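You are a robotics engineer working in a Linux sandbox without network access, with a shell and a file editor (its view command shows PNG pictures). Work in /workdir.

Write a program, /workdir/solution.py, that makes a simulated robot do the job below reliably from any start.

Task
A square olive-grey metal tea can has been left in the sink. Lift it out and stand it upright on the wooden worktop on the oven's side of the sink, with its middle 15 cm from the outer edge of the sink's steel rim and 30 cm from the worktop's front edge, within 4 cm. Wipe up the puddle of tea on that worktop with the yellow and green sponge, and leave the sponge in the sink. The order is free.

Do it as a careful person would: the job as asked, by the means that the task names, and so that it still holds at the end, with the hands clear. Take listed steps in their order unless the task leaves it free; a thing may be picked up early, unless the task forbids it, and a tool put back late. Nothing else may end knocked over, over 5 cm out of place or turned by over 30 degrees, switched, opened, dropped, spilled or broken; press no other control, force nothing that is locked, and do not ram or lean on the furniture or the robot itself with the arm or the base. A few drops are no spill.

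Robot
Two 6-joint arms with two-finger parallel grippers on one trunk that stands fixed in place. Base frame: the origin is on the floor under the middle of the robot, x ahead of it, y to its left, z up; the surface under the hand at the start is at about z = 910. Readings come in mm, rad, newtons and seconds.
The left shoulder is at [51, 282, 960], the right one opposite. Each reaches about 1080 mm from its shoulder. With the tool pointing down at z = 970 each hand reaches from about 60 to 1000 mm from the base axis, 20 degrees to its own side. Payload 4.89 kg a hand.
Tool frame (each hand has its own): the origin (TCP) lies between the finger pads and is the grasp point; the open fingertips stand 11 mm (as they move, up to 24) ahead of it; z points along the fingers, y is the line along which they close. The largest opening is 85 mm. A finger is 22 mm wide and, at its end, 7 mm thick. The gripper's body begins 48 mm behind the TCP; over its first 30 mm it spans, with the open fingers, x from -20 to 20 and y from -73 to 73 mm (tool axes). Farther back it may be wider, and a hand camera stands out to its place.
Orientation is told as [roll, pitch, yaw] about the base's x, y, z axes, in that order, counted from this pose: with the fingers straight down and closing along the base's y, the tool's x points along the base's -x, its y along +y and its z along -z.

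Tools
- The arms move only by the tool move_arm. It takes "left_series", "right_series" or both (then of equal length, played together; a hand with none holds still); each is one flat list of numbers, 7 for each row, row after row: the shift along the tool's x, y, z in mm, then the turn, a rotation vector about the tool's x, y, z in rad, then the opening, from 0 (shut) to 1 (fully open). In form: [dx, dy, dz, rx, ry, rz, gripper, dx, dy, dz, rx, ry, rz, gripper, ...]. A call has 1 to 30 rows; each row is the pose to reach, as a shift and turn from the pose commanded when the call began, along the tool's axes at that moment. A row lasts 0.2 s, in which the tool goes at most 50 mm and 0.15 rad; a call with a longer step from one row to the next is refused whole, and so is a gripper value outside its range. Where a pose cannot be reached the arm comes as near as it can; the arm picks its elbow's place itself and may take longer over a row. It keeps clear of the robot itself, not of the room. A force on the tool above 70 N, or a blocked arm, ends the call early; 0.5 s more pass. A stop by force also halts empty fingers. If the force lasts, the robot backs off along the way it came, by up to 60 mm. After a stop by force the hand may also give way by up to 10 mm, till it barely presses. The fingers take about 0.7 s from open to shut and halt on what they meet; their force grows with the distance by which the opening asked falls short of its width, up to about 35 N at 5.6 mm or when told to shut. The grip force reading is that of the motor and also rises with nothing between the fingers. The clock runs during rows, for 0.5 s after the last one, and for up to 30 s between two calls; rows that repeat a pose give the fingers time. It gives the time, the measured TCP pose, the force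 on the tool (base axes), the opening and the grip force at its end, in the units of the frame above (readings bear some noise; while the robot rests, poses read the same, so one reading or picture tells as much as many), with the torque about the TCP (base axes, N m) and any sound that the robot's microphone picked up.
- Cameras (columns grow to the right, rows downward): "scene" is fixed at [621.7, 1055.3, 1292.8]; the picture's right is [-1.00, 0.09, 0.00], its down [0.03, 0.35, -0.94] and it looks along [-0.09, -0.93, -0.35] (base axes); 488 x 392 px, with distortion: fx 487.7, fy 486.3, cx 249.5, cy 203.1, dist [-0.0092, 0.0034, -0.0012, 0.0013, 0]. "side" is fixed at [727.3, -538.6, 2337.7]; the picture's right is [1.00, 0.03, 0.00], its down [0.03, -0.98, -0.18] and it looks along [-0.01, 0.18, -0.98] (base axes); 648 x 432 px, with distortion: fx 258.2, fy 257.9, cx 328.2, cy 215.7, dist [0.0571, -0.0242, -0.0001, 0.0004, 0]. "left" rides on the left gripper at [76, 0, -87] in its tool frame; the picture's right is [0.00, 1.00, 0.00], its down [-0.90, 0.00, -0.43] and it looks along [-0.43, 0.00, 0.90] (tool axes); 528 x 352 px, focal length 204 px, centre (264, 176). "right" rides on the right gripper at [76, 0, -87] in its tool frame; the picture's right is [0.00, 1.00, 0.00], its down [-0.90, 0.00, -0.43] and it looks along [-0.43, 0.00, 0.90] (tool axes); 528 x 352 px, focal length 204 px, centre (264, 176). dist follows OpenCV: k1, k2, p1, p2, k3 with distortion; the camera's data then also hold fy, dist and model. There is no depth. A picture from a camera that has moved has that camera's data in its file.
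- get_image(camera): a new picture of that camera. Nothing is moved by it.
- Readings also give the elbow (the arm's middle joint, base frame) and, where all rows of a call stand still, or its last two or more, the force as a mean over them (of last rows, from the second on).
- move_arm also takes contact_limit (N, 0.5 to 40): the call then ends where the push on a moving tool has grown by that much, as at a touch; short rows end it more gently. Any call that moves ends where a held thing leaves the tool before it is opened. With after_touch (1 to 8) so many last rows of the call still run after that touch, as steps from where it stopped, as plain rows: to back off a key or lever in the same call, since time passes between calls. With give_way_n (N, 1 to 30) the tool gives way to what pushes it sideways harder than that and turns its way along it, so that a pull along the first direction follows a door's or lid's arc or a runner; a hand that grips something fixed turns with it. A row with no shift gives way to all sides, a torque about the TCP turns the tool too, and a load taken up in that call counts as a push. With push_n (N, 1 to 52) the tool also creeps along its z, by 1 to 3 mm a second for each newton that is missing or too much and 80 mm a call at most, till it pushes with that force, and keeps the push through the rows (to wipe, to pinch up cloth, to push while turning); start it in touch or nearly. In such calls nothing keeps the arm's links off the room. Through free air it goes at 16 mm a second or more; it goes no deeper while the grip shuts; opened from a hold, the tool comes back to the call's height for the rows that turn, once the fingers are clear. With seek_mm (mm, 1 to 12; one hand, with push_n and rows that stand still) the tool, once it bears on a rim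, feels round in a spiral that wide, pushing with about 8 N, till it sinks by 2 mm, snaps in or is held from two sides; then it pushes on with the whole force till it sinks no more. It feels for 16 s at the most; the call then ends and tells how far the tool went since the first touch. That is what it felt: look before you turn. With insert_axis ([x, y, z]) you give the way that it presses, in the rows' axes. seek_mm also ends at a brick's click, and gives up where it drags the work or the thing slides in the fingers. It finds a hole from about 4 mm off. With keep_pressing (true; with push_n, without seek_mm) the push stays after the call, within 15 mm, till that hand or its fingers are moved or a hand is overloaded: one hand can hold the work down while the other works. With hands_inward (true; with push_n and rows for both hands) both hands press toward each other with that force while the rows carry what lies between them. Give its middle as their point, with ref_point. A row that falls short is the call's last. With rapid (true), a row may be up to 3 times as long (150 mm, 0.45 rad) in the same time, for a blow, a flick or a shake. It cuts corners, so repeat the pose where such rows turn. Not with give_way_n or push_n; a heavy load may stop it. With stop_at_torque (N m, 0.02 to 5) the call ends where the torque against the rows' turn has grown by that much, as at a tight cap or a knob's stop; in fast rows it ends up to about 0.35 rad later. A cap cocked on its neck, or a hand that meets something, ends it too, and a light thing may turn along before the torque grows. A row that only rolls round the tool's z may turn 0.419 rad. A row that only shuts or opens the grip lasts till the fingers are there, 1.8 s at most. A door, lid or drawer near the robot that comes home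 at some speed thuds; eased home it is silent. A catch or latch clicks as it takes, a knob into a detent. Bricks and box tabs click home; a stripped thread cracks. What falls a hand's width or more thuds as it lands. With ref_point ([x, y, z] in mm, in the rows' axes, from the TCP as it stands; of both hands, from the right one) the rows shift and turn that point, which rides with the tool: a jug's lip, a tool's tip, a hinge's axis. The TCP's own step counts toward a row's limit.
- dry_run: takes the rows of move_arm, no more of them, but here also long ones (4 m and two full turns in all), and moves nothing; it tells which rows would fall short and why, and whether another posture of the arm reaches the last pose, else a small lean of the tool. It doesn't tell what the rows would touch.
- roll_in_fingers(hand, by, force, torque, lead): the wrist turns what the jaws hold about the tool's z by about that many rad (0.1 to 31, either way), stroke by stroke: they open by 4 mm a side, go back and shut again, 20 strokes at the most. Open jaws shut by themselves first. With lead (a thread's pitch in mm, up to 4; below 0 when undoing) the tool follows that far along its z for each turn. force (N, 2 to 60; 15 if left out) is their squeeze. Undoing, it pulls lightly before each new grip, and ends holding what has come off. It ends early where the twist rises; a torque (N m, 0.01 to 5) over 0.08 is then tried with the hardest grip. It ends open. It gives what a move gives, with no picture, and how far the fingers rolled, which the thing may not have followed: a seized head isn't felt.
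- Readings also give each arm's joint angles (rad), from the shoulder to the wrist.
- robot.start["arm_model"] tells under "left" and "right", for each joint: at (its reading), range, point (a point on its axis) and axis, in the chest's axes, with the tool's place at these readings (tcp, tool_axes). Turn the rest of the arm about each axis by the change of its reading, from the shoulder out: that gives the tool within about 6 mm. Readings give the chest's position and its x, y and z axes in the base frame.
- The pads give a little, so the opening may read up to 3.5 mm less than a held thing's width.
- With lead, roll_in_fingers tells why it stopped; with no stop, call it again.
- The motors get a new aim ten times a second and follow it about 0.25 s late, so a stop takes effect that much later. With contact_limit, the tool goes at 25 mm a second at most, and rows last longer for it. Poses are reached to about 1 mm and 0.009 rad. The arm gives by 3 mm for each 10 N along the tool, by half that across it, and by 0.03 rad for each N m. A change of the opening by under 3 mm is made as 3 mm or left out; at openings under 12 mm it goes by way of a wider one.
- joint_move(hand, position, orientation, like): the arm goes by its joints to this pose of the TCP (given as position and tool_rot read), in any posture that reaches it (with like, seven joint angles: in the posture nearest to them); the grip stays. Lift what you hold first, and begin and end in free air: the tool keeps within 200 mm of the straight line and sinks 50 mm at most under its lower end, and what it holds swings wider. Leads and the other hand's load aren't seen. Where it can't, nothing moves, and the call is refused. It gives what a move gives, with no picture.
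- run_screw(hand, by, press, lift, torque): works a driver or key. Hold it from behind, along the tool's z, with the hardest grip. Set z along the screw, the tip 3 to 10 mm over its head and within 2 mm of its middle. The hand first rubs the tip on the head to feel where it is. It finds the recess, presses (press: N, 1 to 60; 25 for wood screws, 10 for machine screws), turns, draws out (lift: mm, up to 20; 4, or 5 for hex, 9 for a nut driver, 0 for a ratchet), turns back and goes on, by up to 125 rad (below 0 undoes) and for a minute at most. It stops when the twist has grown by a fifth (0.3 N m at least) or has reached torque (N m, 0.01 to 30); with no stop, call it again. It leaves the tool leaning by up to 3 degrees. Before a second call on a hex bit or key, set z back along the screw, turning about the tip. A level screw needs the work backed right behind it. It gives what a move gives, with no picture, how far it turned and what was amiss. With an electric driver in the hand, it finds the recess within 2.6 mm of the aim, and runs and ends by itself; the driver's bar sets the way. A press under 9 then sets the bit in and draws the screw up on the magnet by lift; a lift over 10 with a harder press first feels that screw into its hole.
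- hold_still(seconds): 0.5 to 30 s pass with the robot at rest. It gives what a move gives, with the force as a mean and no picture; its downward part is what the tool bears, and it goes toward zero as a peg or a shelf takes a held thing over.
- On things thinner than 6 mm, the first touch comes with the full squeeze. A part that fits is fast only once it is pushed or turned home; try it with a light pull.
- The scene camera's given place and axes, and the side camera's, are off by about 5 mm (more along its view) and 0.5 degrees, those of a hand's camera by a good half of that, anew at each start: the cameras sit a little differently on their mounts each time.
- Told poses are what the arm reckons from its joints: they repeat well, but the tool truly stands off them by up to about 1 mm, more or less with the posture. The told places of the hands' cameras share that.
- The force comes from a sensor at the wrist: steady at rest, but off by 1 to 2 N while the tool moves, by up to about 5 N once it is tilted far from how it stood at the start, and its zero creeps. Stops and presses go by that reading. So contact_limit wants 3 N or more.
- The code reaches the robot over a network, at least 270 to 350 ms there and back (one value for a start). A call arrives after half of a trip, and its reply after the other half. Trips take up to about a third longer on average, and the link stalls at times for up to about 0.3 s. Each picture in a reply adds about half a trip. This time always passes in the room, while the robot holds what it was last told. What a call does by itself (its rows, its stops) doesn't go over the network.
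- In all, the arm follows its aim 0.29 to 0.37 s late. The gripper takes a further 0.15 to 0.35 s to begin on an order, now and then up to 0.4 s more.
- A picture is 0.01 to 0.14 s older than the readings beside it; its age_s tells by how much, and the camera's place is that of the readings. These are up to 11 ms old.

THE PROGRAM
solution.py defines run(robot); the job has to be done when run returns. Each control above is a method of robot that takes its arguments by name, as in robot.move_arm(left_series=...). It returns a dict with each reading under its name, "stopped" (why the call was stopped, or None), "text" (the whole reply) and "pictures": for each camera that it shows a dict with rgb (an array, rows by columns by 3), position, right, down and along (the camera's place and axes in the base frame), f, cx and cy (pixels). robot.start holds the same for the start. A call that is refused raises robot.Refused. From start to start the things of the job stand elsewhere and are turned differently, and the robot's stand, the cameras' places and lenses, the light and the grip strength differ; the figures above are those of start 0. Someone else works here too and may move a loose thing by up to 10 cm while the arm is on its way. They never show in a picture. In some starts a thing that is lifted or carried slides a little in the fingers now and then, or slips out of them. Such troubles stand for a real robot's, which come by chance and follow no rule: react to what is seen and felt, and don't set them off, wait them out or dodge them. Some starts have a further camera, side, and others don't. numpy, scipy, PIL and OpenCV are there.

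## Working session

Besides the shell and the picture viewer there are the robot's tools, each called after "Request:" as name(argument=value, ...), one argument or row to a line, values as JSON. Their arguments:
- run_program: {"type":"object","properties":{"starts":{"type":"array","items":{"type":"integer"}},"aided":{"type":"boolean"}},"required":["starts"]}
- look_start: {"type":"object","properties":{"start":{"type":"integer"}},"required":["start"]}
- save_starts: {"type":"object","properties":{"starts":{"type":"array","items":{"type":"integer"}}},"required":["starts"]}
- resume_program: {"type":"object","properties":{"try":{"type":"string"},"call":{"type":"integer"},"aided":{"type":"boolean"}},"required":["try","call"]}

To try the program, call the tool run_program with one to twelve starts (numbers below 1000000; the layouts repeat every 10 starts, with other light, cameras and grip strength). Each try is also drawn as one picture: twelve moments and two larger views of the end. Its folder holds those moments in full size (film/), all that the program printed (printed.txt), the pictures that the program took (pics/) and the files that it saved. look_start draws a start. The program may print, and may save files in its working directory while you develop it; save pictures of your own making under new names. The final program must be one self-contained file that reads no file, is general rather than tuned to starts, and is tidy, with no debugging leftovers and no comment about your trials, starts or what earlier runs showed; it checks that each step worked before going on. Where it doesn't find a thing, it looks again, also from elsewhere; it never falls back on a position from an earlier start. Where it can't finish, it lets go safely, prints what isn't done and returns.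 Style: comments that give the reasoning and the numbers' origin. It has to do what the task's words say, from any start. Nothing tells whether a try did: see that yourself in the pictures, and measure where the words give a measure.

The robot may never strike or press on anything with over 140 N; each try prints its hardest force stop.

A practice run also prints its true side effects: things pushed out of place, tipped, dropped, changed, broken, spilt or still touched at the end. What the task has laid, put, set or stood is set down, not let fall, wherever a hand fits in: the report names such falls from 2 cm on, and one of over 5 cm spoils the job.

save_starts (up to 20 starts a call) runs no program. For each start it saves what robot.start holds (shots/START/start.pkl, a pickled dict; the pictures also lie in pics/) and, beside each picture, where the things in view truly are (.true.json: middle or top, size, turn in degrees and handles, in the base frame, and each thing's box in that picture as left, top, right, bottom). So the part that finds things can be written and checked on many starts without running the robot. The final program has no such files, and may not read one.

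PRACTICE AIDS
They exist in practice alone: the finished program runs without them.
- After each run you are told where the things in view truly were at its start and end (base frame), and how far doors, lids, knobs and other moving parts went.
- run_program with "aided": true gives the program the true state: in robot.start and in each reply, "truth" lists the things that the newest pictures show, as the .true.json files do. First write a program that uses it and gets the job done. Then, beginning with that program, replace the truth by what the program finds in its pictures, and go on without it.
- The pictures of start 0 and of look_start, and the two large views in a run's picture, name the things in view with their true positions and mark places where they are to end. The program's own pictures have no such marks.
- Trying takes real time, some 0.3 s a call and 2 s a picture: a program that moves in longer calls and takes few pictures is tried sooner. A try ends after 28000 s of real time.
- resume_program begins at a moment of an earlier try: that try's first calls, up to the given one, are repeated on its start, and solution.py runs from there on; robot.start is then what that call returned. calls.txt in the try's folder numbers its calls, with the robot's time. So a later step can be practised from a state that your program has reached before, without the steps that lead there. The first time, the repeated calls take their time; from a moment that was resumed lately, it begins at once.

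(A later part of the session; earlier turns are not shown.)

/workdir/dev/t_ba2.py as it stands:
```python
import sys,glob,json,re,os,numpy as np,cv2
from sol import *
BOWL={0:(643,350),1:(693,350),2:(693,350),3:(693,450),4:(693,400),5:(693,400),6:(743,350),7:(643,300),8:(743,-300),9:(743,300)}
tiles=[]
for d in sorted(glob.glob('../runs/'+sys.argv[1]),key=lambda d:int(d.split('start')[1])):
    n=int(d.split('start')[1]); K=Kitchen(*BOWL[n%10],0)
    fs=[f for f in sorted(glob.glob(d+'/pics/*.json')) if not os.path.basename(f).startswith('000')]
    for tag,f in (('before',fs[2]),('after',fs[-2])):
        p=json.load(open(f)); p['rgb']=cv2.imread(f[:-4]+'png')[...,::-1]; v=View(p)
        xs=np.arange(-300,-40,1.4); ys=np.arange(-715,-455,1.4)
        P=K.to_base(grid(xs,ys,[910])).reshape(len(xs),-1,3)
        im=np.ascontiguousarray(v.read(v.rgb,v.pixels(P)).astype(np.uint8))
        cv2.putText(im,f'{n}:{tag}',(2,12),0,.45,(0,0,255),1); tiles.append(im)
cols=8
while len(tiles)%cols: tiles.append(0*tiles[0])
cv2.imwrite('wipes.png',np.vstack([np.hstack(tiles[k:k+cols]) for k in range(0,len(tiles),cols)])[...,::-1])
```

View /workdir/dev/wipes.png

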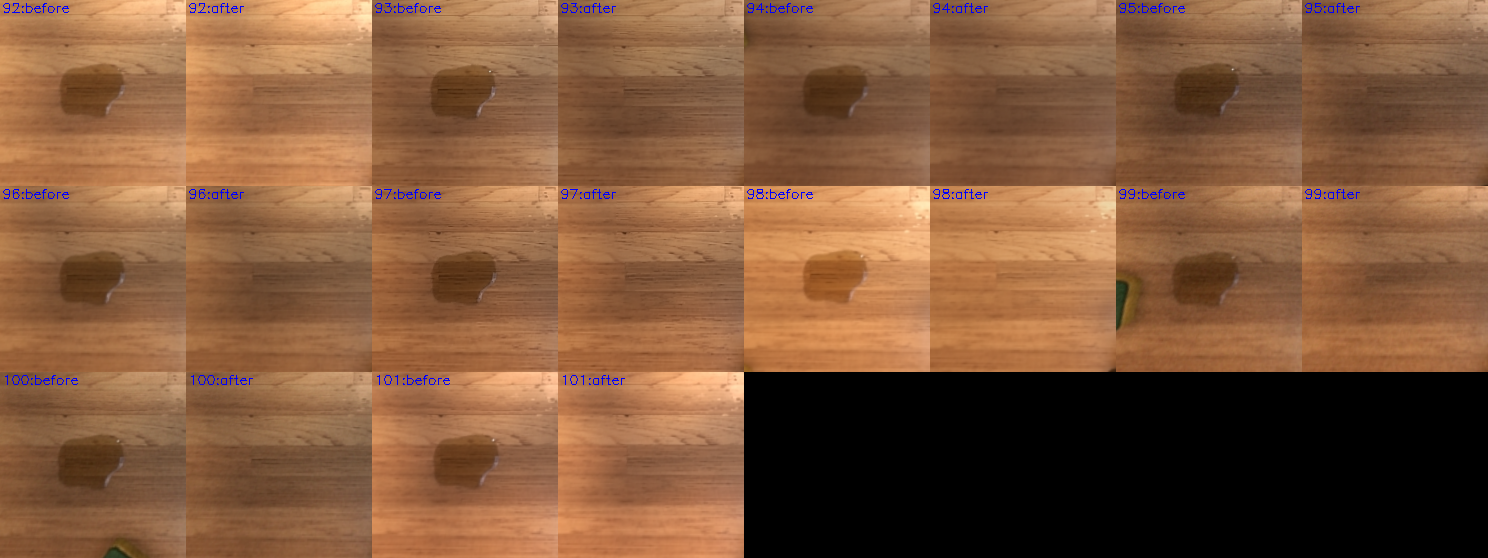

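Request:
run_program(
  starts=[102,103,104,105,106,107,108,109,110,111,112,113],
)

```text
start 102: the program ran to its end; ended at 169 s after 60 calls; force stops 0; side effects: none; picture: runs/025_start102/film.png
truly, at the start (base frame, mm): olive tea tin middle [606.0, 409.0, 787.0], turned 140.0 degrees; right kitchen unit worktop top [688.0, -547.0, 910.0], turned -90.0 degrees; sponge middle [757.0, -268.0, 926.0]; sink bowl inside top [693.0, 350.0, 740.0], turned -90.0 degrees; tap spout middle [850.0, 350.0, 1182.0], turned to 0.0 degrees (shut 0.0, open 60.0); oven mode dial middle [365.0, -145.0, 806.0], turned to 0.0 degrees (shut 0.0, open 270.0)
truly, at the end (base frame, mm): olive tea tin middle [678.0, -69.0, 957.0], turned 120.0 degrees; right kitchen unit worktop top [688.0, -547.0, 910.0], turned -90.0 degrees; sponge middle [662.0, 230.0, 756.0]; sink bowl inside top [693.0, 350.0, 740.0], turned -90.0 degrees; oven temperature dial middle [365.0, -485.0, 806.0], turned to 0.0 degrees (shut 0.0, open 260.0); tea towel middle [550.0, -682.0, 913.0], its own corners [[717.0, -796.0, 911.0], [715.0, -791.0, 913.0], [708.0, -792.0, 914.0], [704.0, -792.0, 916.0]], 26% lying open
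truly, parts that move: tap spout turns from 0 (shut) to 60 (open) degrees: 0 at the start, 0 to 0 on the way, 0 at the end; oven mode dial turns from 0 (shut) to 270 (open) degrees: 0 at the start, 0 to 0 on the way, 0 at the end; oven temperature dial turns from 0 (shut) to 260 (open) degrees: 0 at the start, 0 to 0 on the way, 0 at the end; tap lever turns from 0 (shut) to 40 (open) degrees: -0 at the start, -0 to -0 on the way, -0 at the end; oven door turns from 0 (shut) to 88 (open) degrees: -0 at the start, -0 to -0 on the way, -0 at the end
The job is done.

start 103: the program ran to its end; ended at 197 s after 73 calls; force stops 0; side effects: none; picture: runs/025_start103/film.png
truly, at the start (base frame, mm): olive tea tin middle [632.0, 286.0, 787.0], turned 116.0 degrees; right kitchen unit worktop top [688.0, -447.0, 910.0], turned -90.0 degrees; sponge middle [617.0, -351.0, 926.0]; sink bowl inside top [693.0, 450.0, 740.0], turned -90.0 degrees; tap spout middle [850.0, 450.0, 1182.0], turned to 0.0 degrees (shut 0.0, open 60.0)
truly, at the end (base frame, mm): olive tea tin middle [681.0, 27.0, 957.0], turned 120.0 degrees; right kitchen unit worktop top [688.0, -447.0, 910.0], turned -90.0 degrees; sponge middle [632.0, 530.0, 756.0]; sink bowl inside top [693.0, 450.0, 740.0], turned -90.0 degrees; tea towel middle [550.0, -582.0, 913.0], its own corners [[717.0, -696.0, 911.0], [715.0, -691.0, 913.0], [708.0, -692.0, 914.0], [704.0, -692.0, 916.0]], 26% lying open; oven temperature dial middle [365.0, -385.0, 806.0], turned to 0.0 degrees (shut 0.0, open 260.0)
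truly, parts that move: tap spout turns from 0 (shut) to 60 (open) degrees: 0 at the start, 0 to 0 on the way, 0 at the end; tap lever turns from 0 (shut) to 40 (open) degrees: -0 at the start, -0 to -0 on the way, -0 at the end; oven mode dial turns from 0 (shut) to 270 (open) degrees: 0 at the start, 0 to 0 on the way, 0 at the end; oven door turns from 0 (shut) to 88 (open) degrees: -0 at the start, -0 to -0 on the way, -0 at the end; oven temperature dial turns from 0 (shut) to 260 (open) degrees: 0 at the start, 0 to 0 on the way, 0 at the end
The can isn't as it was expected: planning anew.
The job is done.

start 104: the program ran to its end; ended at 166 s after 62 calls; force stops 0; side effects: none; picture: runs/025_start104/film.png
truly, at the start (base frame, mm): olive tea tin middle [669.0, 419.0, 787.0], turned 26.0 degrees; right kitchen unit worktop top [688.0, -497.0, 910.0], turned -90.0 degrees; sponge middle [444.0, -363.0, 926.0]; sink bowl inside top [693.0, 400.0, 740.0], turned -90.0 degrees; tap spout middle [850.0, 400.0, 1182.0], turned to 0.0 degrees (shut 0.0, open 60.0); oven mode dial middle [365.0, -95.0, 806.0], turned to 0.0 degrees (shut 0.0, open 270.0)
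truly, at the end (base frame, mm): olive tea tin middle [680.0, -18.0, 957.0], turned 30.0 degrees; right kitchen unit worktop top [688.0, -497.0, 910.0], turned -90.0 degrees; sponge middle [783.0, 281.0, 756.0]; sink bowl inside top [693.0, 400.0, 740.0], turned -90.0 degrees; oven temperature dial middle [365.0, -435.0, 806.0], turned to 0.0 degrees (shut 0.0, open 260.0); tea towel middle [550.0, -632.0, 913.0], its own corners [[717.0, -746.0, 911.0], [715.0, -741.0, 913.0], [708.0, -742.0, 914.0], [704.0, -742.0, 916.0]], 26% lying open
truly, parts that move: tap spout turns from 0 (shut) to 60 (open) degrees: 0 at the start, 0 to 0 on the way, 0 at the end; oven mode dial turns from 0 (shut) to 270 (open) degrees: 0 at the start, 0 to 0 on the way, 0 at the end; oven temperature dial turns from 0 (shut) to 260 (open) degrees: 0 at the start, 0 to 0 on the way, 0 at the end; tap lever turns from 0 (shut) to 40 (open) degrees: -0 at the start, -0 to -0 on the way, -0 at the end; oven door turns from 0 (shut) to 88 (open) degrees: -0 at the start, -0 to -0 on the way, -0 at the end
The job is done.

start 105: the program ran to its end; ended at 171 s after 63 calls; force stops 0; side effects: none; picture: runs/025_start105/film.png
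truly, at the start (base frame, mm): olive tea tin middle [612.0, 251.0, 787.0], turned 105.0 degrees; right kitchen unit worktop top [688.0, -497.0, 910.0], turned -90.0 degrees; sponge middle [800.0, -153.0, 926.0]; sink bowl inside top [693.0, 400.0, 740.0], turned -90.0 degrees; tap spout middle [850.0, 400.0, 1182.0], turned to 0.0 degrees (shut 0.0, open 60.0); oven mode dial middle [365.0, -95.0, 806.0], turned to 0.0 degrees (shut 0.0, open 270.0)
truly, at the end (base frame, mm): olive tea tin middle [679.0, -22.0, 957.0], turned 105.0 degrees; right kitchen unit worktop top [688.0, -497.0, 910.0], turned -90.0 degrees; sponge middle [786.0, 279.0, 756.0]; sink bowl inside top [693.0, 400.0, 740.0], turned -90.0 degrees; oven temperature dial middle [365.0, -435.0, 806.0], turned to 0.0 degrees (shut 0.0, open 260.0); tea towel middle [550.0, -632.0, 913.0], its own corners [[717.0, -746.0, 911.0], [715.0, -741.0, 913.0], [708.0, -742.0, 914.0], [704.0, -742.0, 916.0]], 26% lying open
truly, parts that move: tap spout turns from 0 (shut) to 60 (open) degrees: 0 at the start, 0 to 0 on the way, 0 at the end; oven mode dial turns from 0 (shut) to 270 (open) degrees: 0 at the start, 0 to 0 on the way, 0 at the end; oven temperature dial turns from 0 (shut) to 260 (open) degrees: 0 at the start, 0 to 0 on the way, 0 at the end; tap lever turns from 0 (shut) to 40 (open) degrees: -0 at the start, -0 to -0 on the way, -0 at the end; oven door turns from 0 (shut) to 88 (open) degrees: -0 at the start, -0 to -0 on the way, -0 at the end; right kitchen unit sink cupboard door turns from 0 (shut) to 94 (open) degrees: 0 at the start, 0 to 0 on the way, 0 at the end
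The job is done.

start 106: the program ran to its end; ended at 170 s after 62 calls; force stops 0; side effects: none; picture: runs/025_start106/film.png
truly, at the start (base frame, mm): olive tea tin middle [844.0, 227.0, 787.0], turned 47.0 degrees; right kitchen unit worktop top [738.0, -547.0, 910.0], turned -90.0 degrees; sponge middle [816.0, -351.0, 926.0]; sink bowl inside top [743.0, 350.0, 740.0], turned -90.0 degrees; tap spout middle [900.0, 350.0, 1182.0], turned to 0.0 degrees (shut 0.0, open 60.0); oven mode dial middle [415.0, -145.0, 806.0], turned to 0.0 degrees (shut 0.0, open 270.0)
truly, at the end (base frame, mm): olive tea tin middle [730.0, -70.0, 957.0], turned 44.0 degrees; right kitchen unit worktop top [738.0, -547.0, 910.0], turned -90.0 degrees; sponge middle [650.0, 231.0, 756.0]; sink bowl inside top [743.0, 350.0, 740.0], turned -90.0 degrees; oven temperature dial middle [415.0, -485.0, 806.0], turned to 0.0 degrees (shut 0.0, open 260.0)
truly, parts that move: tap spout turns from 0 (shut) to 60 (open) degrees: 0 at the start, 0 to 0 on the way, 0 at the end; oven mode dial turns from 0 (shut) to 270 (open) degrees: 0 at the start, 0 to 0 on the way, 0 at the end; oven temperature dial turns from 0 (shut) to 260 (open) degrees: 0 at the start, 0 to 0 on the way, 0 at the end; tap lever turns from 0 (shut) to 40 (open) degrees: -0 at the start, -0 to -0 on the way, -0 at the end; oven door turns from 0 (shut) to 88 (open) degrees: -0 at the start, -0 to -0 on the way, -0 at the end
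The job is done.

start 107: the program ran to its end; ended at 165 s after 61 calls; force stops 0; side effects: none; picture: runs/025_start107/film.png
truly, at the start (base frame, mm): olive tea tin middle [685.0, 298.0, 787.0], turned -74.0 degrees; right kitchen unit worktop top [638.0, -597.0, 910.0], turned -90.0 degrees; sponge middle [593.0, -551.0, 926.0]; sink bowl inside top [643.0, 300.0, 740.0], turned -90.0 degrees; tap spout middle [800.0, 300.0, 1182.0], turned to 0.0 degrees (shut 0.0, open 60.0); tap lever middle [878.0, 240.0, 982.0], turned to -0.0 degrees (shut 0.0, open 40.0); oven mode dial middle [315.0, -195.0, 806.0], turned to 0.0 degrees (shut 0.0, open 270.0); oven temperature dial middle [315.0, -535.0, 806.0], turned to 0.0 degrees (shut 0.0, open 260.0)
truly, at the end (base frame, mm): olive tea tin middle [630.0, -122.0, 957.0], turned -74.0 degrees; right kitchen unit worktop top [638.0, -597.0, 910.0], turned -90.0 degrees; sponge middle [582.0, 178.0, 756.0]; sink bowl inside top [643.0, 300.0, 740.0], turned -90.0 degrees; oven temperature dial middle [315.0, -535.0, 806.0], turned to 0.0 degrees (shut 0.0, open 260.0); bar of soap middle [510.0, 710.0, 925.0], turned 100.0 degrees; tea towel middle [500.0, -732.0, 913.0], its own corners [[667.0, -846.0, 911.0], [665.0, -841.0, 913.0], [658.0, -842.0, 914.0], [654.0, -842.0, 916.0]], 26% lying open
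truly, parts that move: tap spout turns from 0 (shut) to 60 (open) degrees: 0 at the start, 0 to 0 on the way, 0 at the end; tap lever turns from 0 (shut) to 40 (open) degrees: -0 at the start, -0 to -0 on the way, -0 at the end; oven mode dial turns from 0 (shut) to 270 (open) degrees: 0 at the start, 0 to 0 on the way, 0 at the end; oven temperature dial turns from 0 (shut) to 260 (open) degrees: 0 at the start, 0 to 0 on the way, 0 at the end
The job is done.

start 108: the program ran to its end; ended at 158 s after 58 calls; force stops 0; side effects: none; picture: runs/025_start108/film.png
truly, at the start (base frame, mm): olive tea tin middle [616.0, -238.0, 787.0], turned 11.0 degrees; right kitchen unit worktop top [738.0, -1197.0, 910.0], turned -90.0 degrees; sponge middle [731.0, -1050.0, 926.0]; sink bowl inside top [743.0, -300.0, 740.0], turned -90.0 degrees; bar of soap middle [610.0, 110.0, 925.0], turned 100.0 degrees; kettle switch middle [673.0, 293.0, 948.0], turned to 0.0 degrees (shut 0.0, open 14.0)
truly, at the end (base frame, mm): olive tea tin middle [728.0, -719.0, 957.0], turned 15.0 degrees; right kitchen unit worktop top [738.0, -1197.0, 910.0], turned -90.0 degrees; sponge middle [834.0, -219.0, 756.0]; sink bowl inside top [743.0, -300.0, 740.0], turned -90.0 degrees; mug middle [570.0, 470.0, 957.0], turned 90.0 degrees
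truly, parts that move: kettle switch turns from 0 (shut) to 14 (open) degrees: 0 at the start, 0 to 0 on the way, 0 at the end; tap spout turns from 0 (shut) to 60 (open) degrees: 0 at the start, 0 to 0 on the way, 0 at the end; tap lever turns from 0 (shut) to 40 (open) degrees: -0 at the start, -0 to -0 on the way, -0 at the end; oven mode dial turns from 0 (shut) to 270 (open) degrees: 0 at the start, 0 to 0 on the way, 0 at the end; oven temperature dial turns from 0 (shut) to 260 (open) degrees: 0 at the start, 0 to 0 on the way, 0 at the end; oven door turns from 0 (shut) to 88 (open) degrees: -0 at the start, -0 to -0 on the way, -0 at the end; left kitchen unit sink cupboard door turns from 0 (shut) to 94 (open) degrees: 0 at the start, 0 to 0 on the way, 0 at the end
The job is done.

start 109: the program ran to its end; ended at 176 s after 62 calls; force stops 0; side effects: none; picture: runs/025_start109/film.png
truly, at the start (base frame, mm): olive tea tin middle [862.0, 268.0, 787.0], turned -40.0 degrees; right kitchen unit worktop top [738.0, -597.0, 910.0], turned -90.0 degrees; sponge middle [589.0, -426.0, 926.0]; sink bowl inside top [743.0, 300.0, 740.0], turned -90.0 degrees; oven mode dial middle [415.0, -195.0, 806.0], turned to 0.0 degrees (shut 0.0, open 270.0); oven temperature dial middle [415.0, -535.0, 806.0], turned to 0.0 degrees (shut 0.0, open 260.0)
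truly, at the end (base frame, mm): olive tea tin middle [727.0, -123.0, 957.0], turned -60.0 degrees; right kitchen unit worktop top [738.0, -597.0, 910.0], turned -90.0 degrees; sponge middle [652.0, 179.0, 756.0]; sink bowl inside top [743.0, 300.0, 740.0], turned -90.0 degrees; oven temperature dial middle [415.0, -535.0, 806.0], turned to 0.0 degrees (shut 0.0, open 260.0)
truly, parts that move: oven mode dial turns from 0 (shut) to 270 (open) degrees: 0 at the start, 0 to 0 on the way, 0 at the end; oven temperature dial turns from 0 (shut) to 260 (open) degrees: 0 at the start, 0 to 0 on the way, 0 at the end; tap spout turns from 0 (shut) to 60 (open) degrees: 0 at the start, 0 to 0 on the way, 0 at the end; tap lever turns from 0 (shut) to 40 (open) degrees: -0 at the start, -0 to -0 on the way, -0 at the end; oven door turns from 0 (shut) to 88 (open) degrees: -0 at the start, -0 to -0 on the way, -0 at the end
The job is done.

start 110: the program ran to its end; ended at 168 s after 61 calls; force stops 0; side effects: none; picture: runs/025_start110/film.png
truly, at the start (base frame, mm): olive tea tin middle [578.0, 302.0, 787.0], turned 177.0 degrees; right kitchen unit worktop top [638.0, -547.0, 910.0], turned -90.0 degrees; sponge middle [624.0, -180.0, 926.0]; sink bowl inside top [643.0, 350.0, 740.0], turned -90.0 degrees; tap spout middle [800.0, 350.0, 1182.0], turned to 0.0 degrees (shut 0.0, open 60.0); oven mode dial middle [315.0, -145.0, 806.0], turned to 0.0 degrees (shut 0.0, open 270.0); tap lever middle [878.0, 290.0, 982.0], turned to -0.0 degrees (shut 0.0, open 40.0)
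truly, at the end (base frame, mm): olive tea tin middle [631.0, -69.0, 957.0], turned -180.0 degrees; right kitchen unit worktop top [638.0, -547.0, 910.0], turned -90.0 degrees; sponge middle [733.0, 226.0, 756.0]; sink bowl inside top [643.0, 350.0, 740.0], turned -90.0 degrees; oven temperature dial middle [315.0, -485.0, 806.0], turned to 0.0 degrees (shut 0.0, open 260.0); tea towel middle [500.0, -682.0, 913.0], its own corners [[667.0, -796.0, 911.0], [665.0, -791.0, 913.0], [658.0, -792.0, 914.0], [654.0, -792.0, 916.0]], 26% lying open; bar of soap middle [510.0, 760.0, 925.0], turned 100.0 degrees
truly, parts that move: tap spout turns from 0 (shut) to 60 (open) degrees: 0 at the start, 0 to 0 on the way, 0 at the end; oven mode dial turns from 0 (shut) to 270 (open) degrees: 0 at the start, 0 to 0 on the way, 0 at the end; tap lever turns from 0 (shut) to 40 (open) degrees: -0 at the start, -0 to -0 on the way, -0 at the end; oven temperature dial turns from 0 (shut) to 260 (open) degrees: 0 at the start, 0 to 0 on the way, 0 at the end; oven door turns from 0 (shut) to 88 (open) degrees: -0 at the start, -0 to -0 on the way, -0 at the end
The job is done.

start 111: the program ran to its end; ended at 170 s after 62 calls; force stops 0; side effects: none; picture: runs/025_start111/film.png
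truly, at the start (base frame, mm): olive tea tin middle [636.0, 400.0, 787.0], turned 111.0 degrees; right kitchen unit worktop top [688.0, -547.0, 910.0], turned -90.0 degrees; sponge middle [660.0, -503.0, 926.0]; sink bowl inside top [693.0, 350.0, 740.0], turned -90.0 degrees; tap spout middle [850.0, 350.0, 1182.0], turned to 0.0 degrees (shut 0.0, open 60.0); oven mode dial middle [365.0, -145.0, 806.0], turned to 0.0 degrees (shut 0.0, open 270.0)
truly, at the end (base frame, mm): olive tea tin middle [679.0, -71.0, 957.0], turned 105.0 degrees; right kitchen unit worktop top [688.0, -547.0, 910.0], turned -90.0 degrees; sponge middle [632.0, 229.0, 756.0]; sink bowl inside top [693.0, 350.0, 740.0], turned -90.0 degrees; oven temperature dial middle [365.0, -485.0, 806.0], turned to 0.0 degrees (shut 0.0, open 260.0); tea towel middle [550.0, -682.0, 913.0], its own corners [[717.0, -796.0, 911.0], [715.0, -791.0, 913.0], [708.0, -792.0, 914.0], [704.0, -792.0, 916.0]], 26% lying open
truly, parts that move: tap spout turns from 0 (shut) to 60 (open) degrees: 0 at the start, 0 to 0 on the way, 0 at the end; oven mode dial turns from 0 (shut) to 270 (open) degrees: 0 at the start, 0 to 0 on the way, 0 at the end; oven temperature dial turns from 0 (shut) to 260 (open) degrees: 0 at the start, 0 to 0 on the way, 0 at the end; tap lever turns from 0 (shut) to 40 (open) degrees: -0 at the start, -0 to -0 on the way, -0 at the end; oven door turns from 0 (shut) to 88 (open) degrees: -0 at the start, -0 to -0 on the way, -0 at the end
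The job is done.

start 112: the program ran to its end; ended at 166 s after 59 calls; force stops 0; side effects: none; picture: runs/025_start112/film.png
truly, at the start (base frame, mm): olive tea tin middle [606.0, 409.0, 787.0], turned 140.0 degrees; right kitchen unit worktop top [688.0, -547.0, 910.0], turned -90.0 degrees; sponge middle [757.0, -268.0, 926.0]; sink bowl inside top [693.0, 350.0, 740.0], turned -90.0 degrees; tap spout middle [850.0, 350.0, 1182.0], turned to 0.0 degrees (shut 0.0, open 60.0); tap lever middle [928.0, 290.0, 982.0], turned to -0.0 degrees (shut 0.0, open 40.0); oven mode dial middle [365.0, -145.0, 806.0], turned to 0.0 degrees (shut 0.0, open 270.0)
truly, at the end (base frame, mm): olive tea tin middle [682.0, -74.0, 957.0], turned 120.0 degrees; right kitchen unit worktop top [688.0, -547.0, 910.0], turned -90.0 degrees; sponge middle [598.0, 226.0, 756.0]; sink bowl inside top [693.0, 350.0, 740.0], turned -90.0 degrees; oven temperature dial middle [365.0, -485.0, 806.0], turned to 0.0 degrees (shut 0.0, open 260.0); tea towel middle [550.0, -682.0, 913.0], its own corners [[717.0, -796.0, 911.0], [715.0, -791.0, 913.0], [708.0, -792.0, 914.0], [704.0, -792.0, 916.0]], 26% lying open
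truly, parts that move: tap spout turns from 0 (shut) to 60 (open) degrees: 0 at the start, 0 to 0 on the way, 0 at the end; tap lever turns from 0 (shut) to 40 (open) degrees: -0 at the start, -0 to -0 on the way, -0 at the end; oven mode dial turns from 0 (shut) to 270 (open) degrees: 0 at the start, 0 to 0 on the way, 0 at the end; oven temperature dial turns from 0 (shut) to 260 (open) degrees: 0 at the start, 0 to 0 on the way, 0 at the end; oven door turns from 0 (shut) to 88 (open) degrees: -0 at the start, -0 to -0 on the way, -0 at the end
The job is done.

start 113: the program ran to its end; ended at 204 s after 75 calls; force stops 0; side effects: none; picture: runs/025_start113/film.png
truly, at the start (base frame, mm): olive tea tin middle [632.0, 286.0, 787.0], turned 116.0 degrees; right kitchen unit worktop top [688.0, -447.0, 910.0], turned -90.0 degrees; sponge middle [617.0, -351.0, 926.0]; sink bowl inside top [693.0, 450.0, 740.0], turned -90.0 degrees; tap spout middle [850.0, 450.0, 1182.0], turned to 0.0 degrees (shut 0.0, open 60.0); oven mode dial middle [365.0, -45.0, 806.0], turned to 0.0 degrees (shut 0.0, open 270.0)
truly, at the end (base frame, mm): olive tea tin middle [679.0, 28.0, 957.0], turned 120.0 degrees; right kitchen unit worktop top [688.0, -447.0, 910.0], turned -90.0 degrees; sponge middle [630.0, 529.0, 756.0]; sink bowl inside top [693.0, 450.0, 740.0], turned -90.0 degrees; tea towel middle [550.0, -582.0, 913.0], its own corners [[717.0, -696.0, 911.0], [715.0, -691.0, 913.0], [708.0, -692.0, 914.0], [704.0, -692.0, 916.0]], 26% lying open; oven temperature dial middle [365.0, -385.0, 806.0], turned to 0.0 degrees (shut 0.0, open 260.0)
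truly, parts that move: tap spout turns from 0 (shut) to 60 (open) degrees: 0 at the start, 0 to 0 on the way, 0 at the end; oven mode dial turns from 0 (shut) to 270 (open) degrees: 0 at the start, 0 to 0 on the way, 0 at the end; oven temperature dial turns from 0 (shut) to 260 (open) degrees: 0 at the start, 0 to 0 on the way, 0 at the end; tap lever turns from 0 (shut) to 40 (open) degrees: -0 at the start, -0 to -0 on the way, -0 at the end; oven door turns from 0 (shut) to 88 (open) degrees: -0 at the start, -0 to -0 on the way, -0 at the end
The can isn't as it was expected: planning anew.
The job is done.
```

View /workdir/runs/024_start97/film.png

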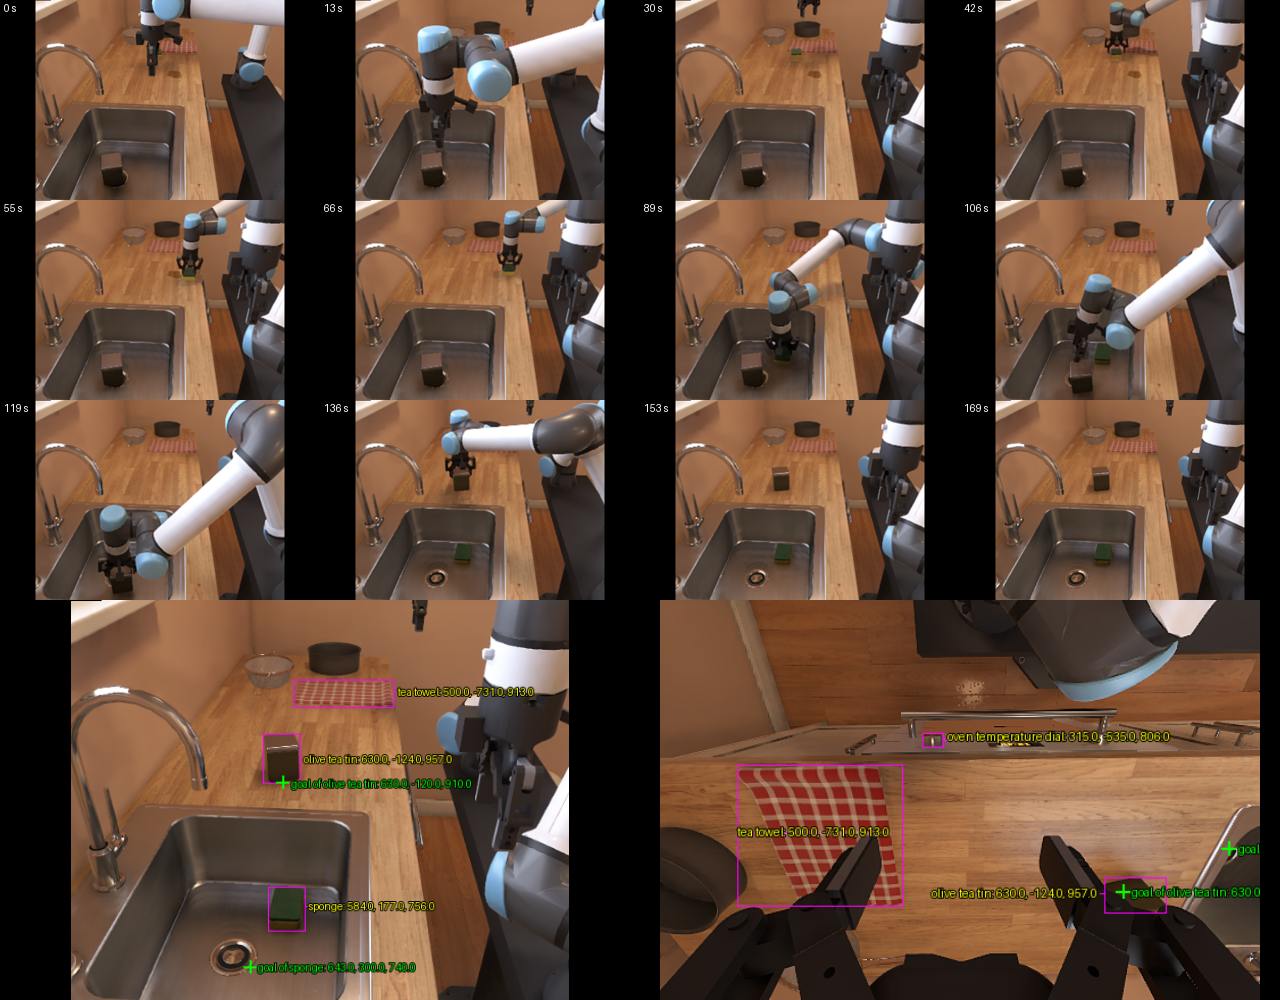

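```bash
cd /workdir/dev && python t_ba2.py '025_start*'; cd ..; md5sum solution.py runs/024_start92/solution.py runs/025_start113/solution.py; cat runs/02[45]_start*/printed.txt | sort | uniq -c; grep -c -E 'DEV|pickle|truth|open\(' solution.py
```

```text
b37bd87d9b961d09ebd0510b32b9695e  solution.py
b37bd87d9b961d09ebd0510b32b9695e  runs/024_start92/solution.py
b37bd87d9b961d09ebd0510b32b9695e  runs/025_start113/solution.py
      4 The can isn't as it was expected: planning anew.
     22 The job is done.
0
```

View /workdir/dev/wipes.png

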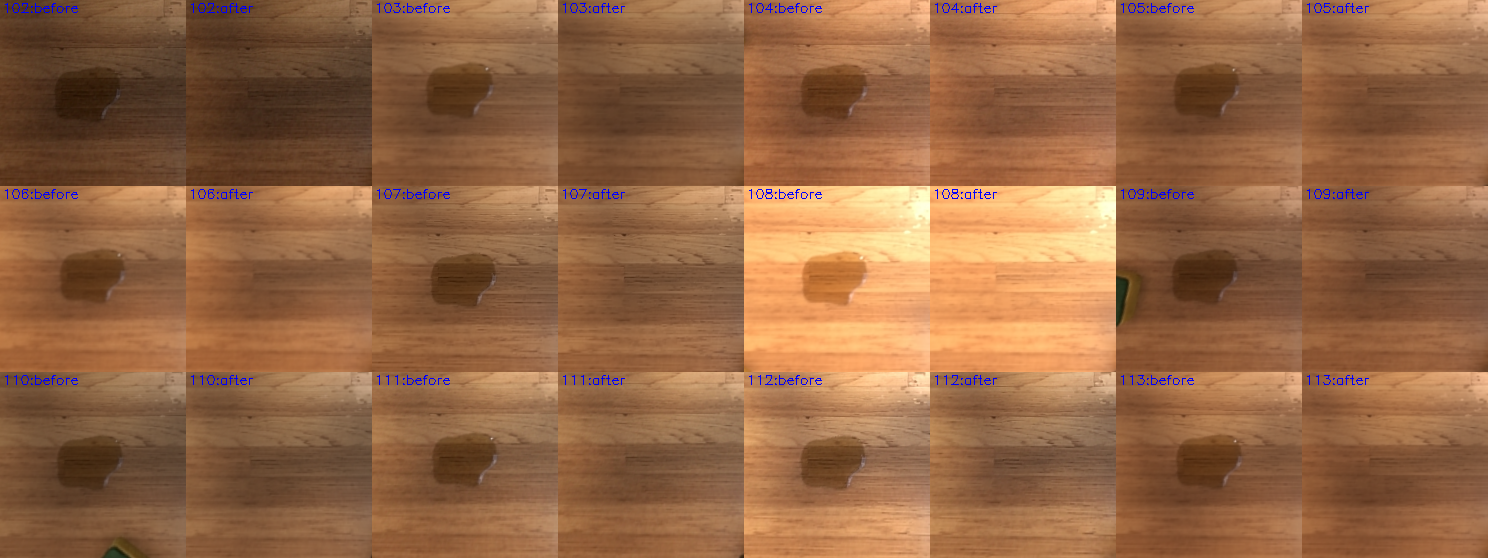

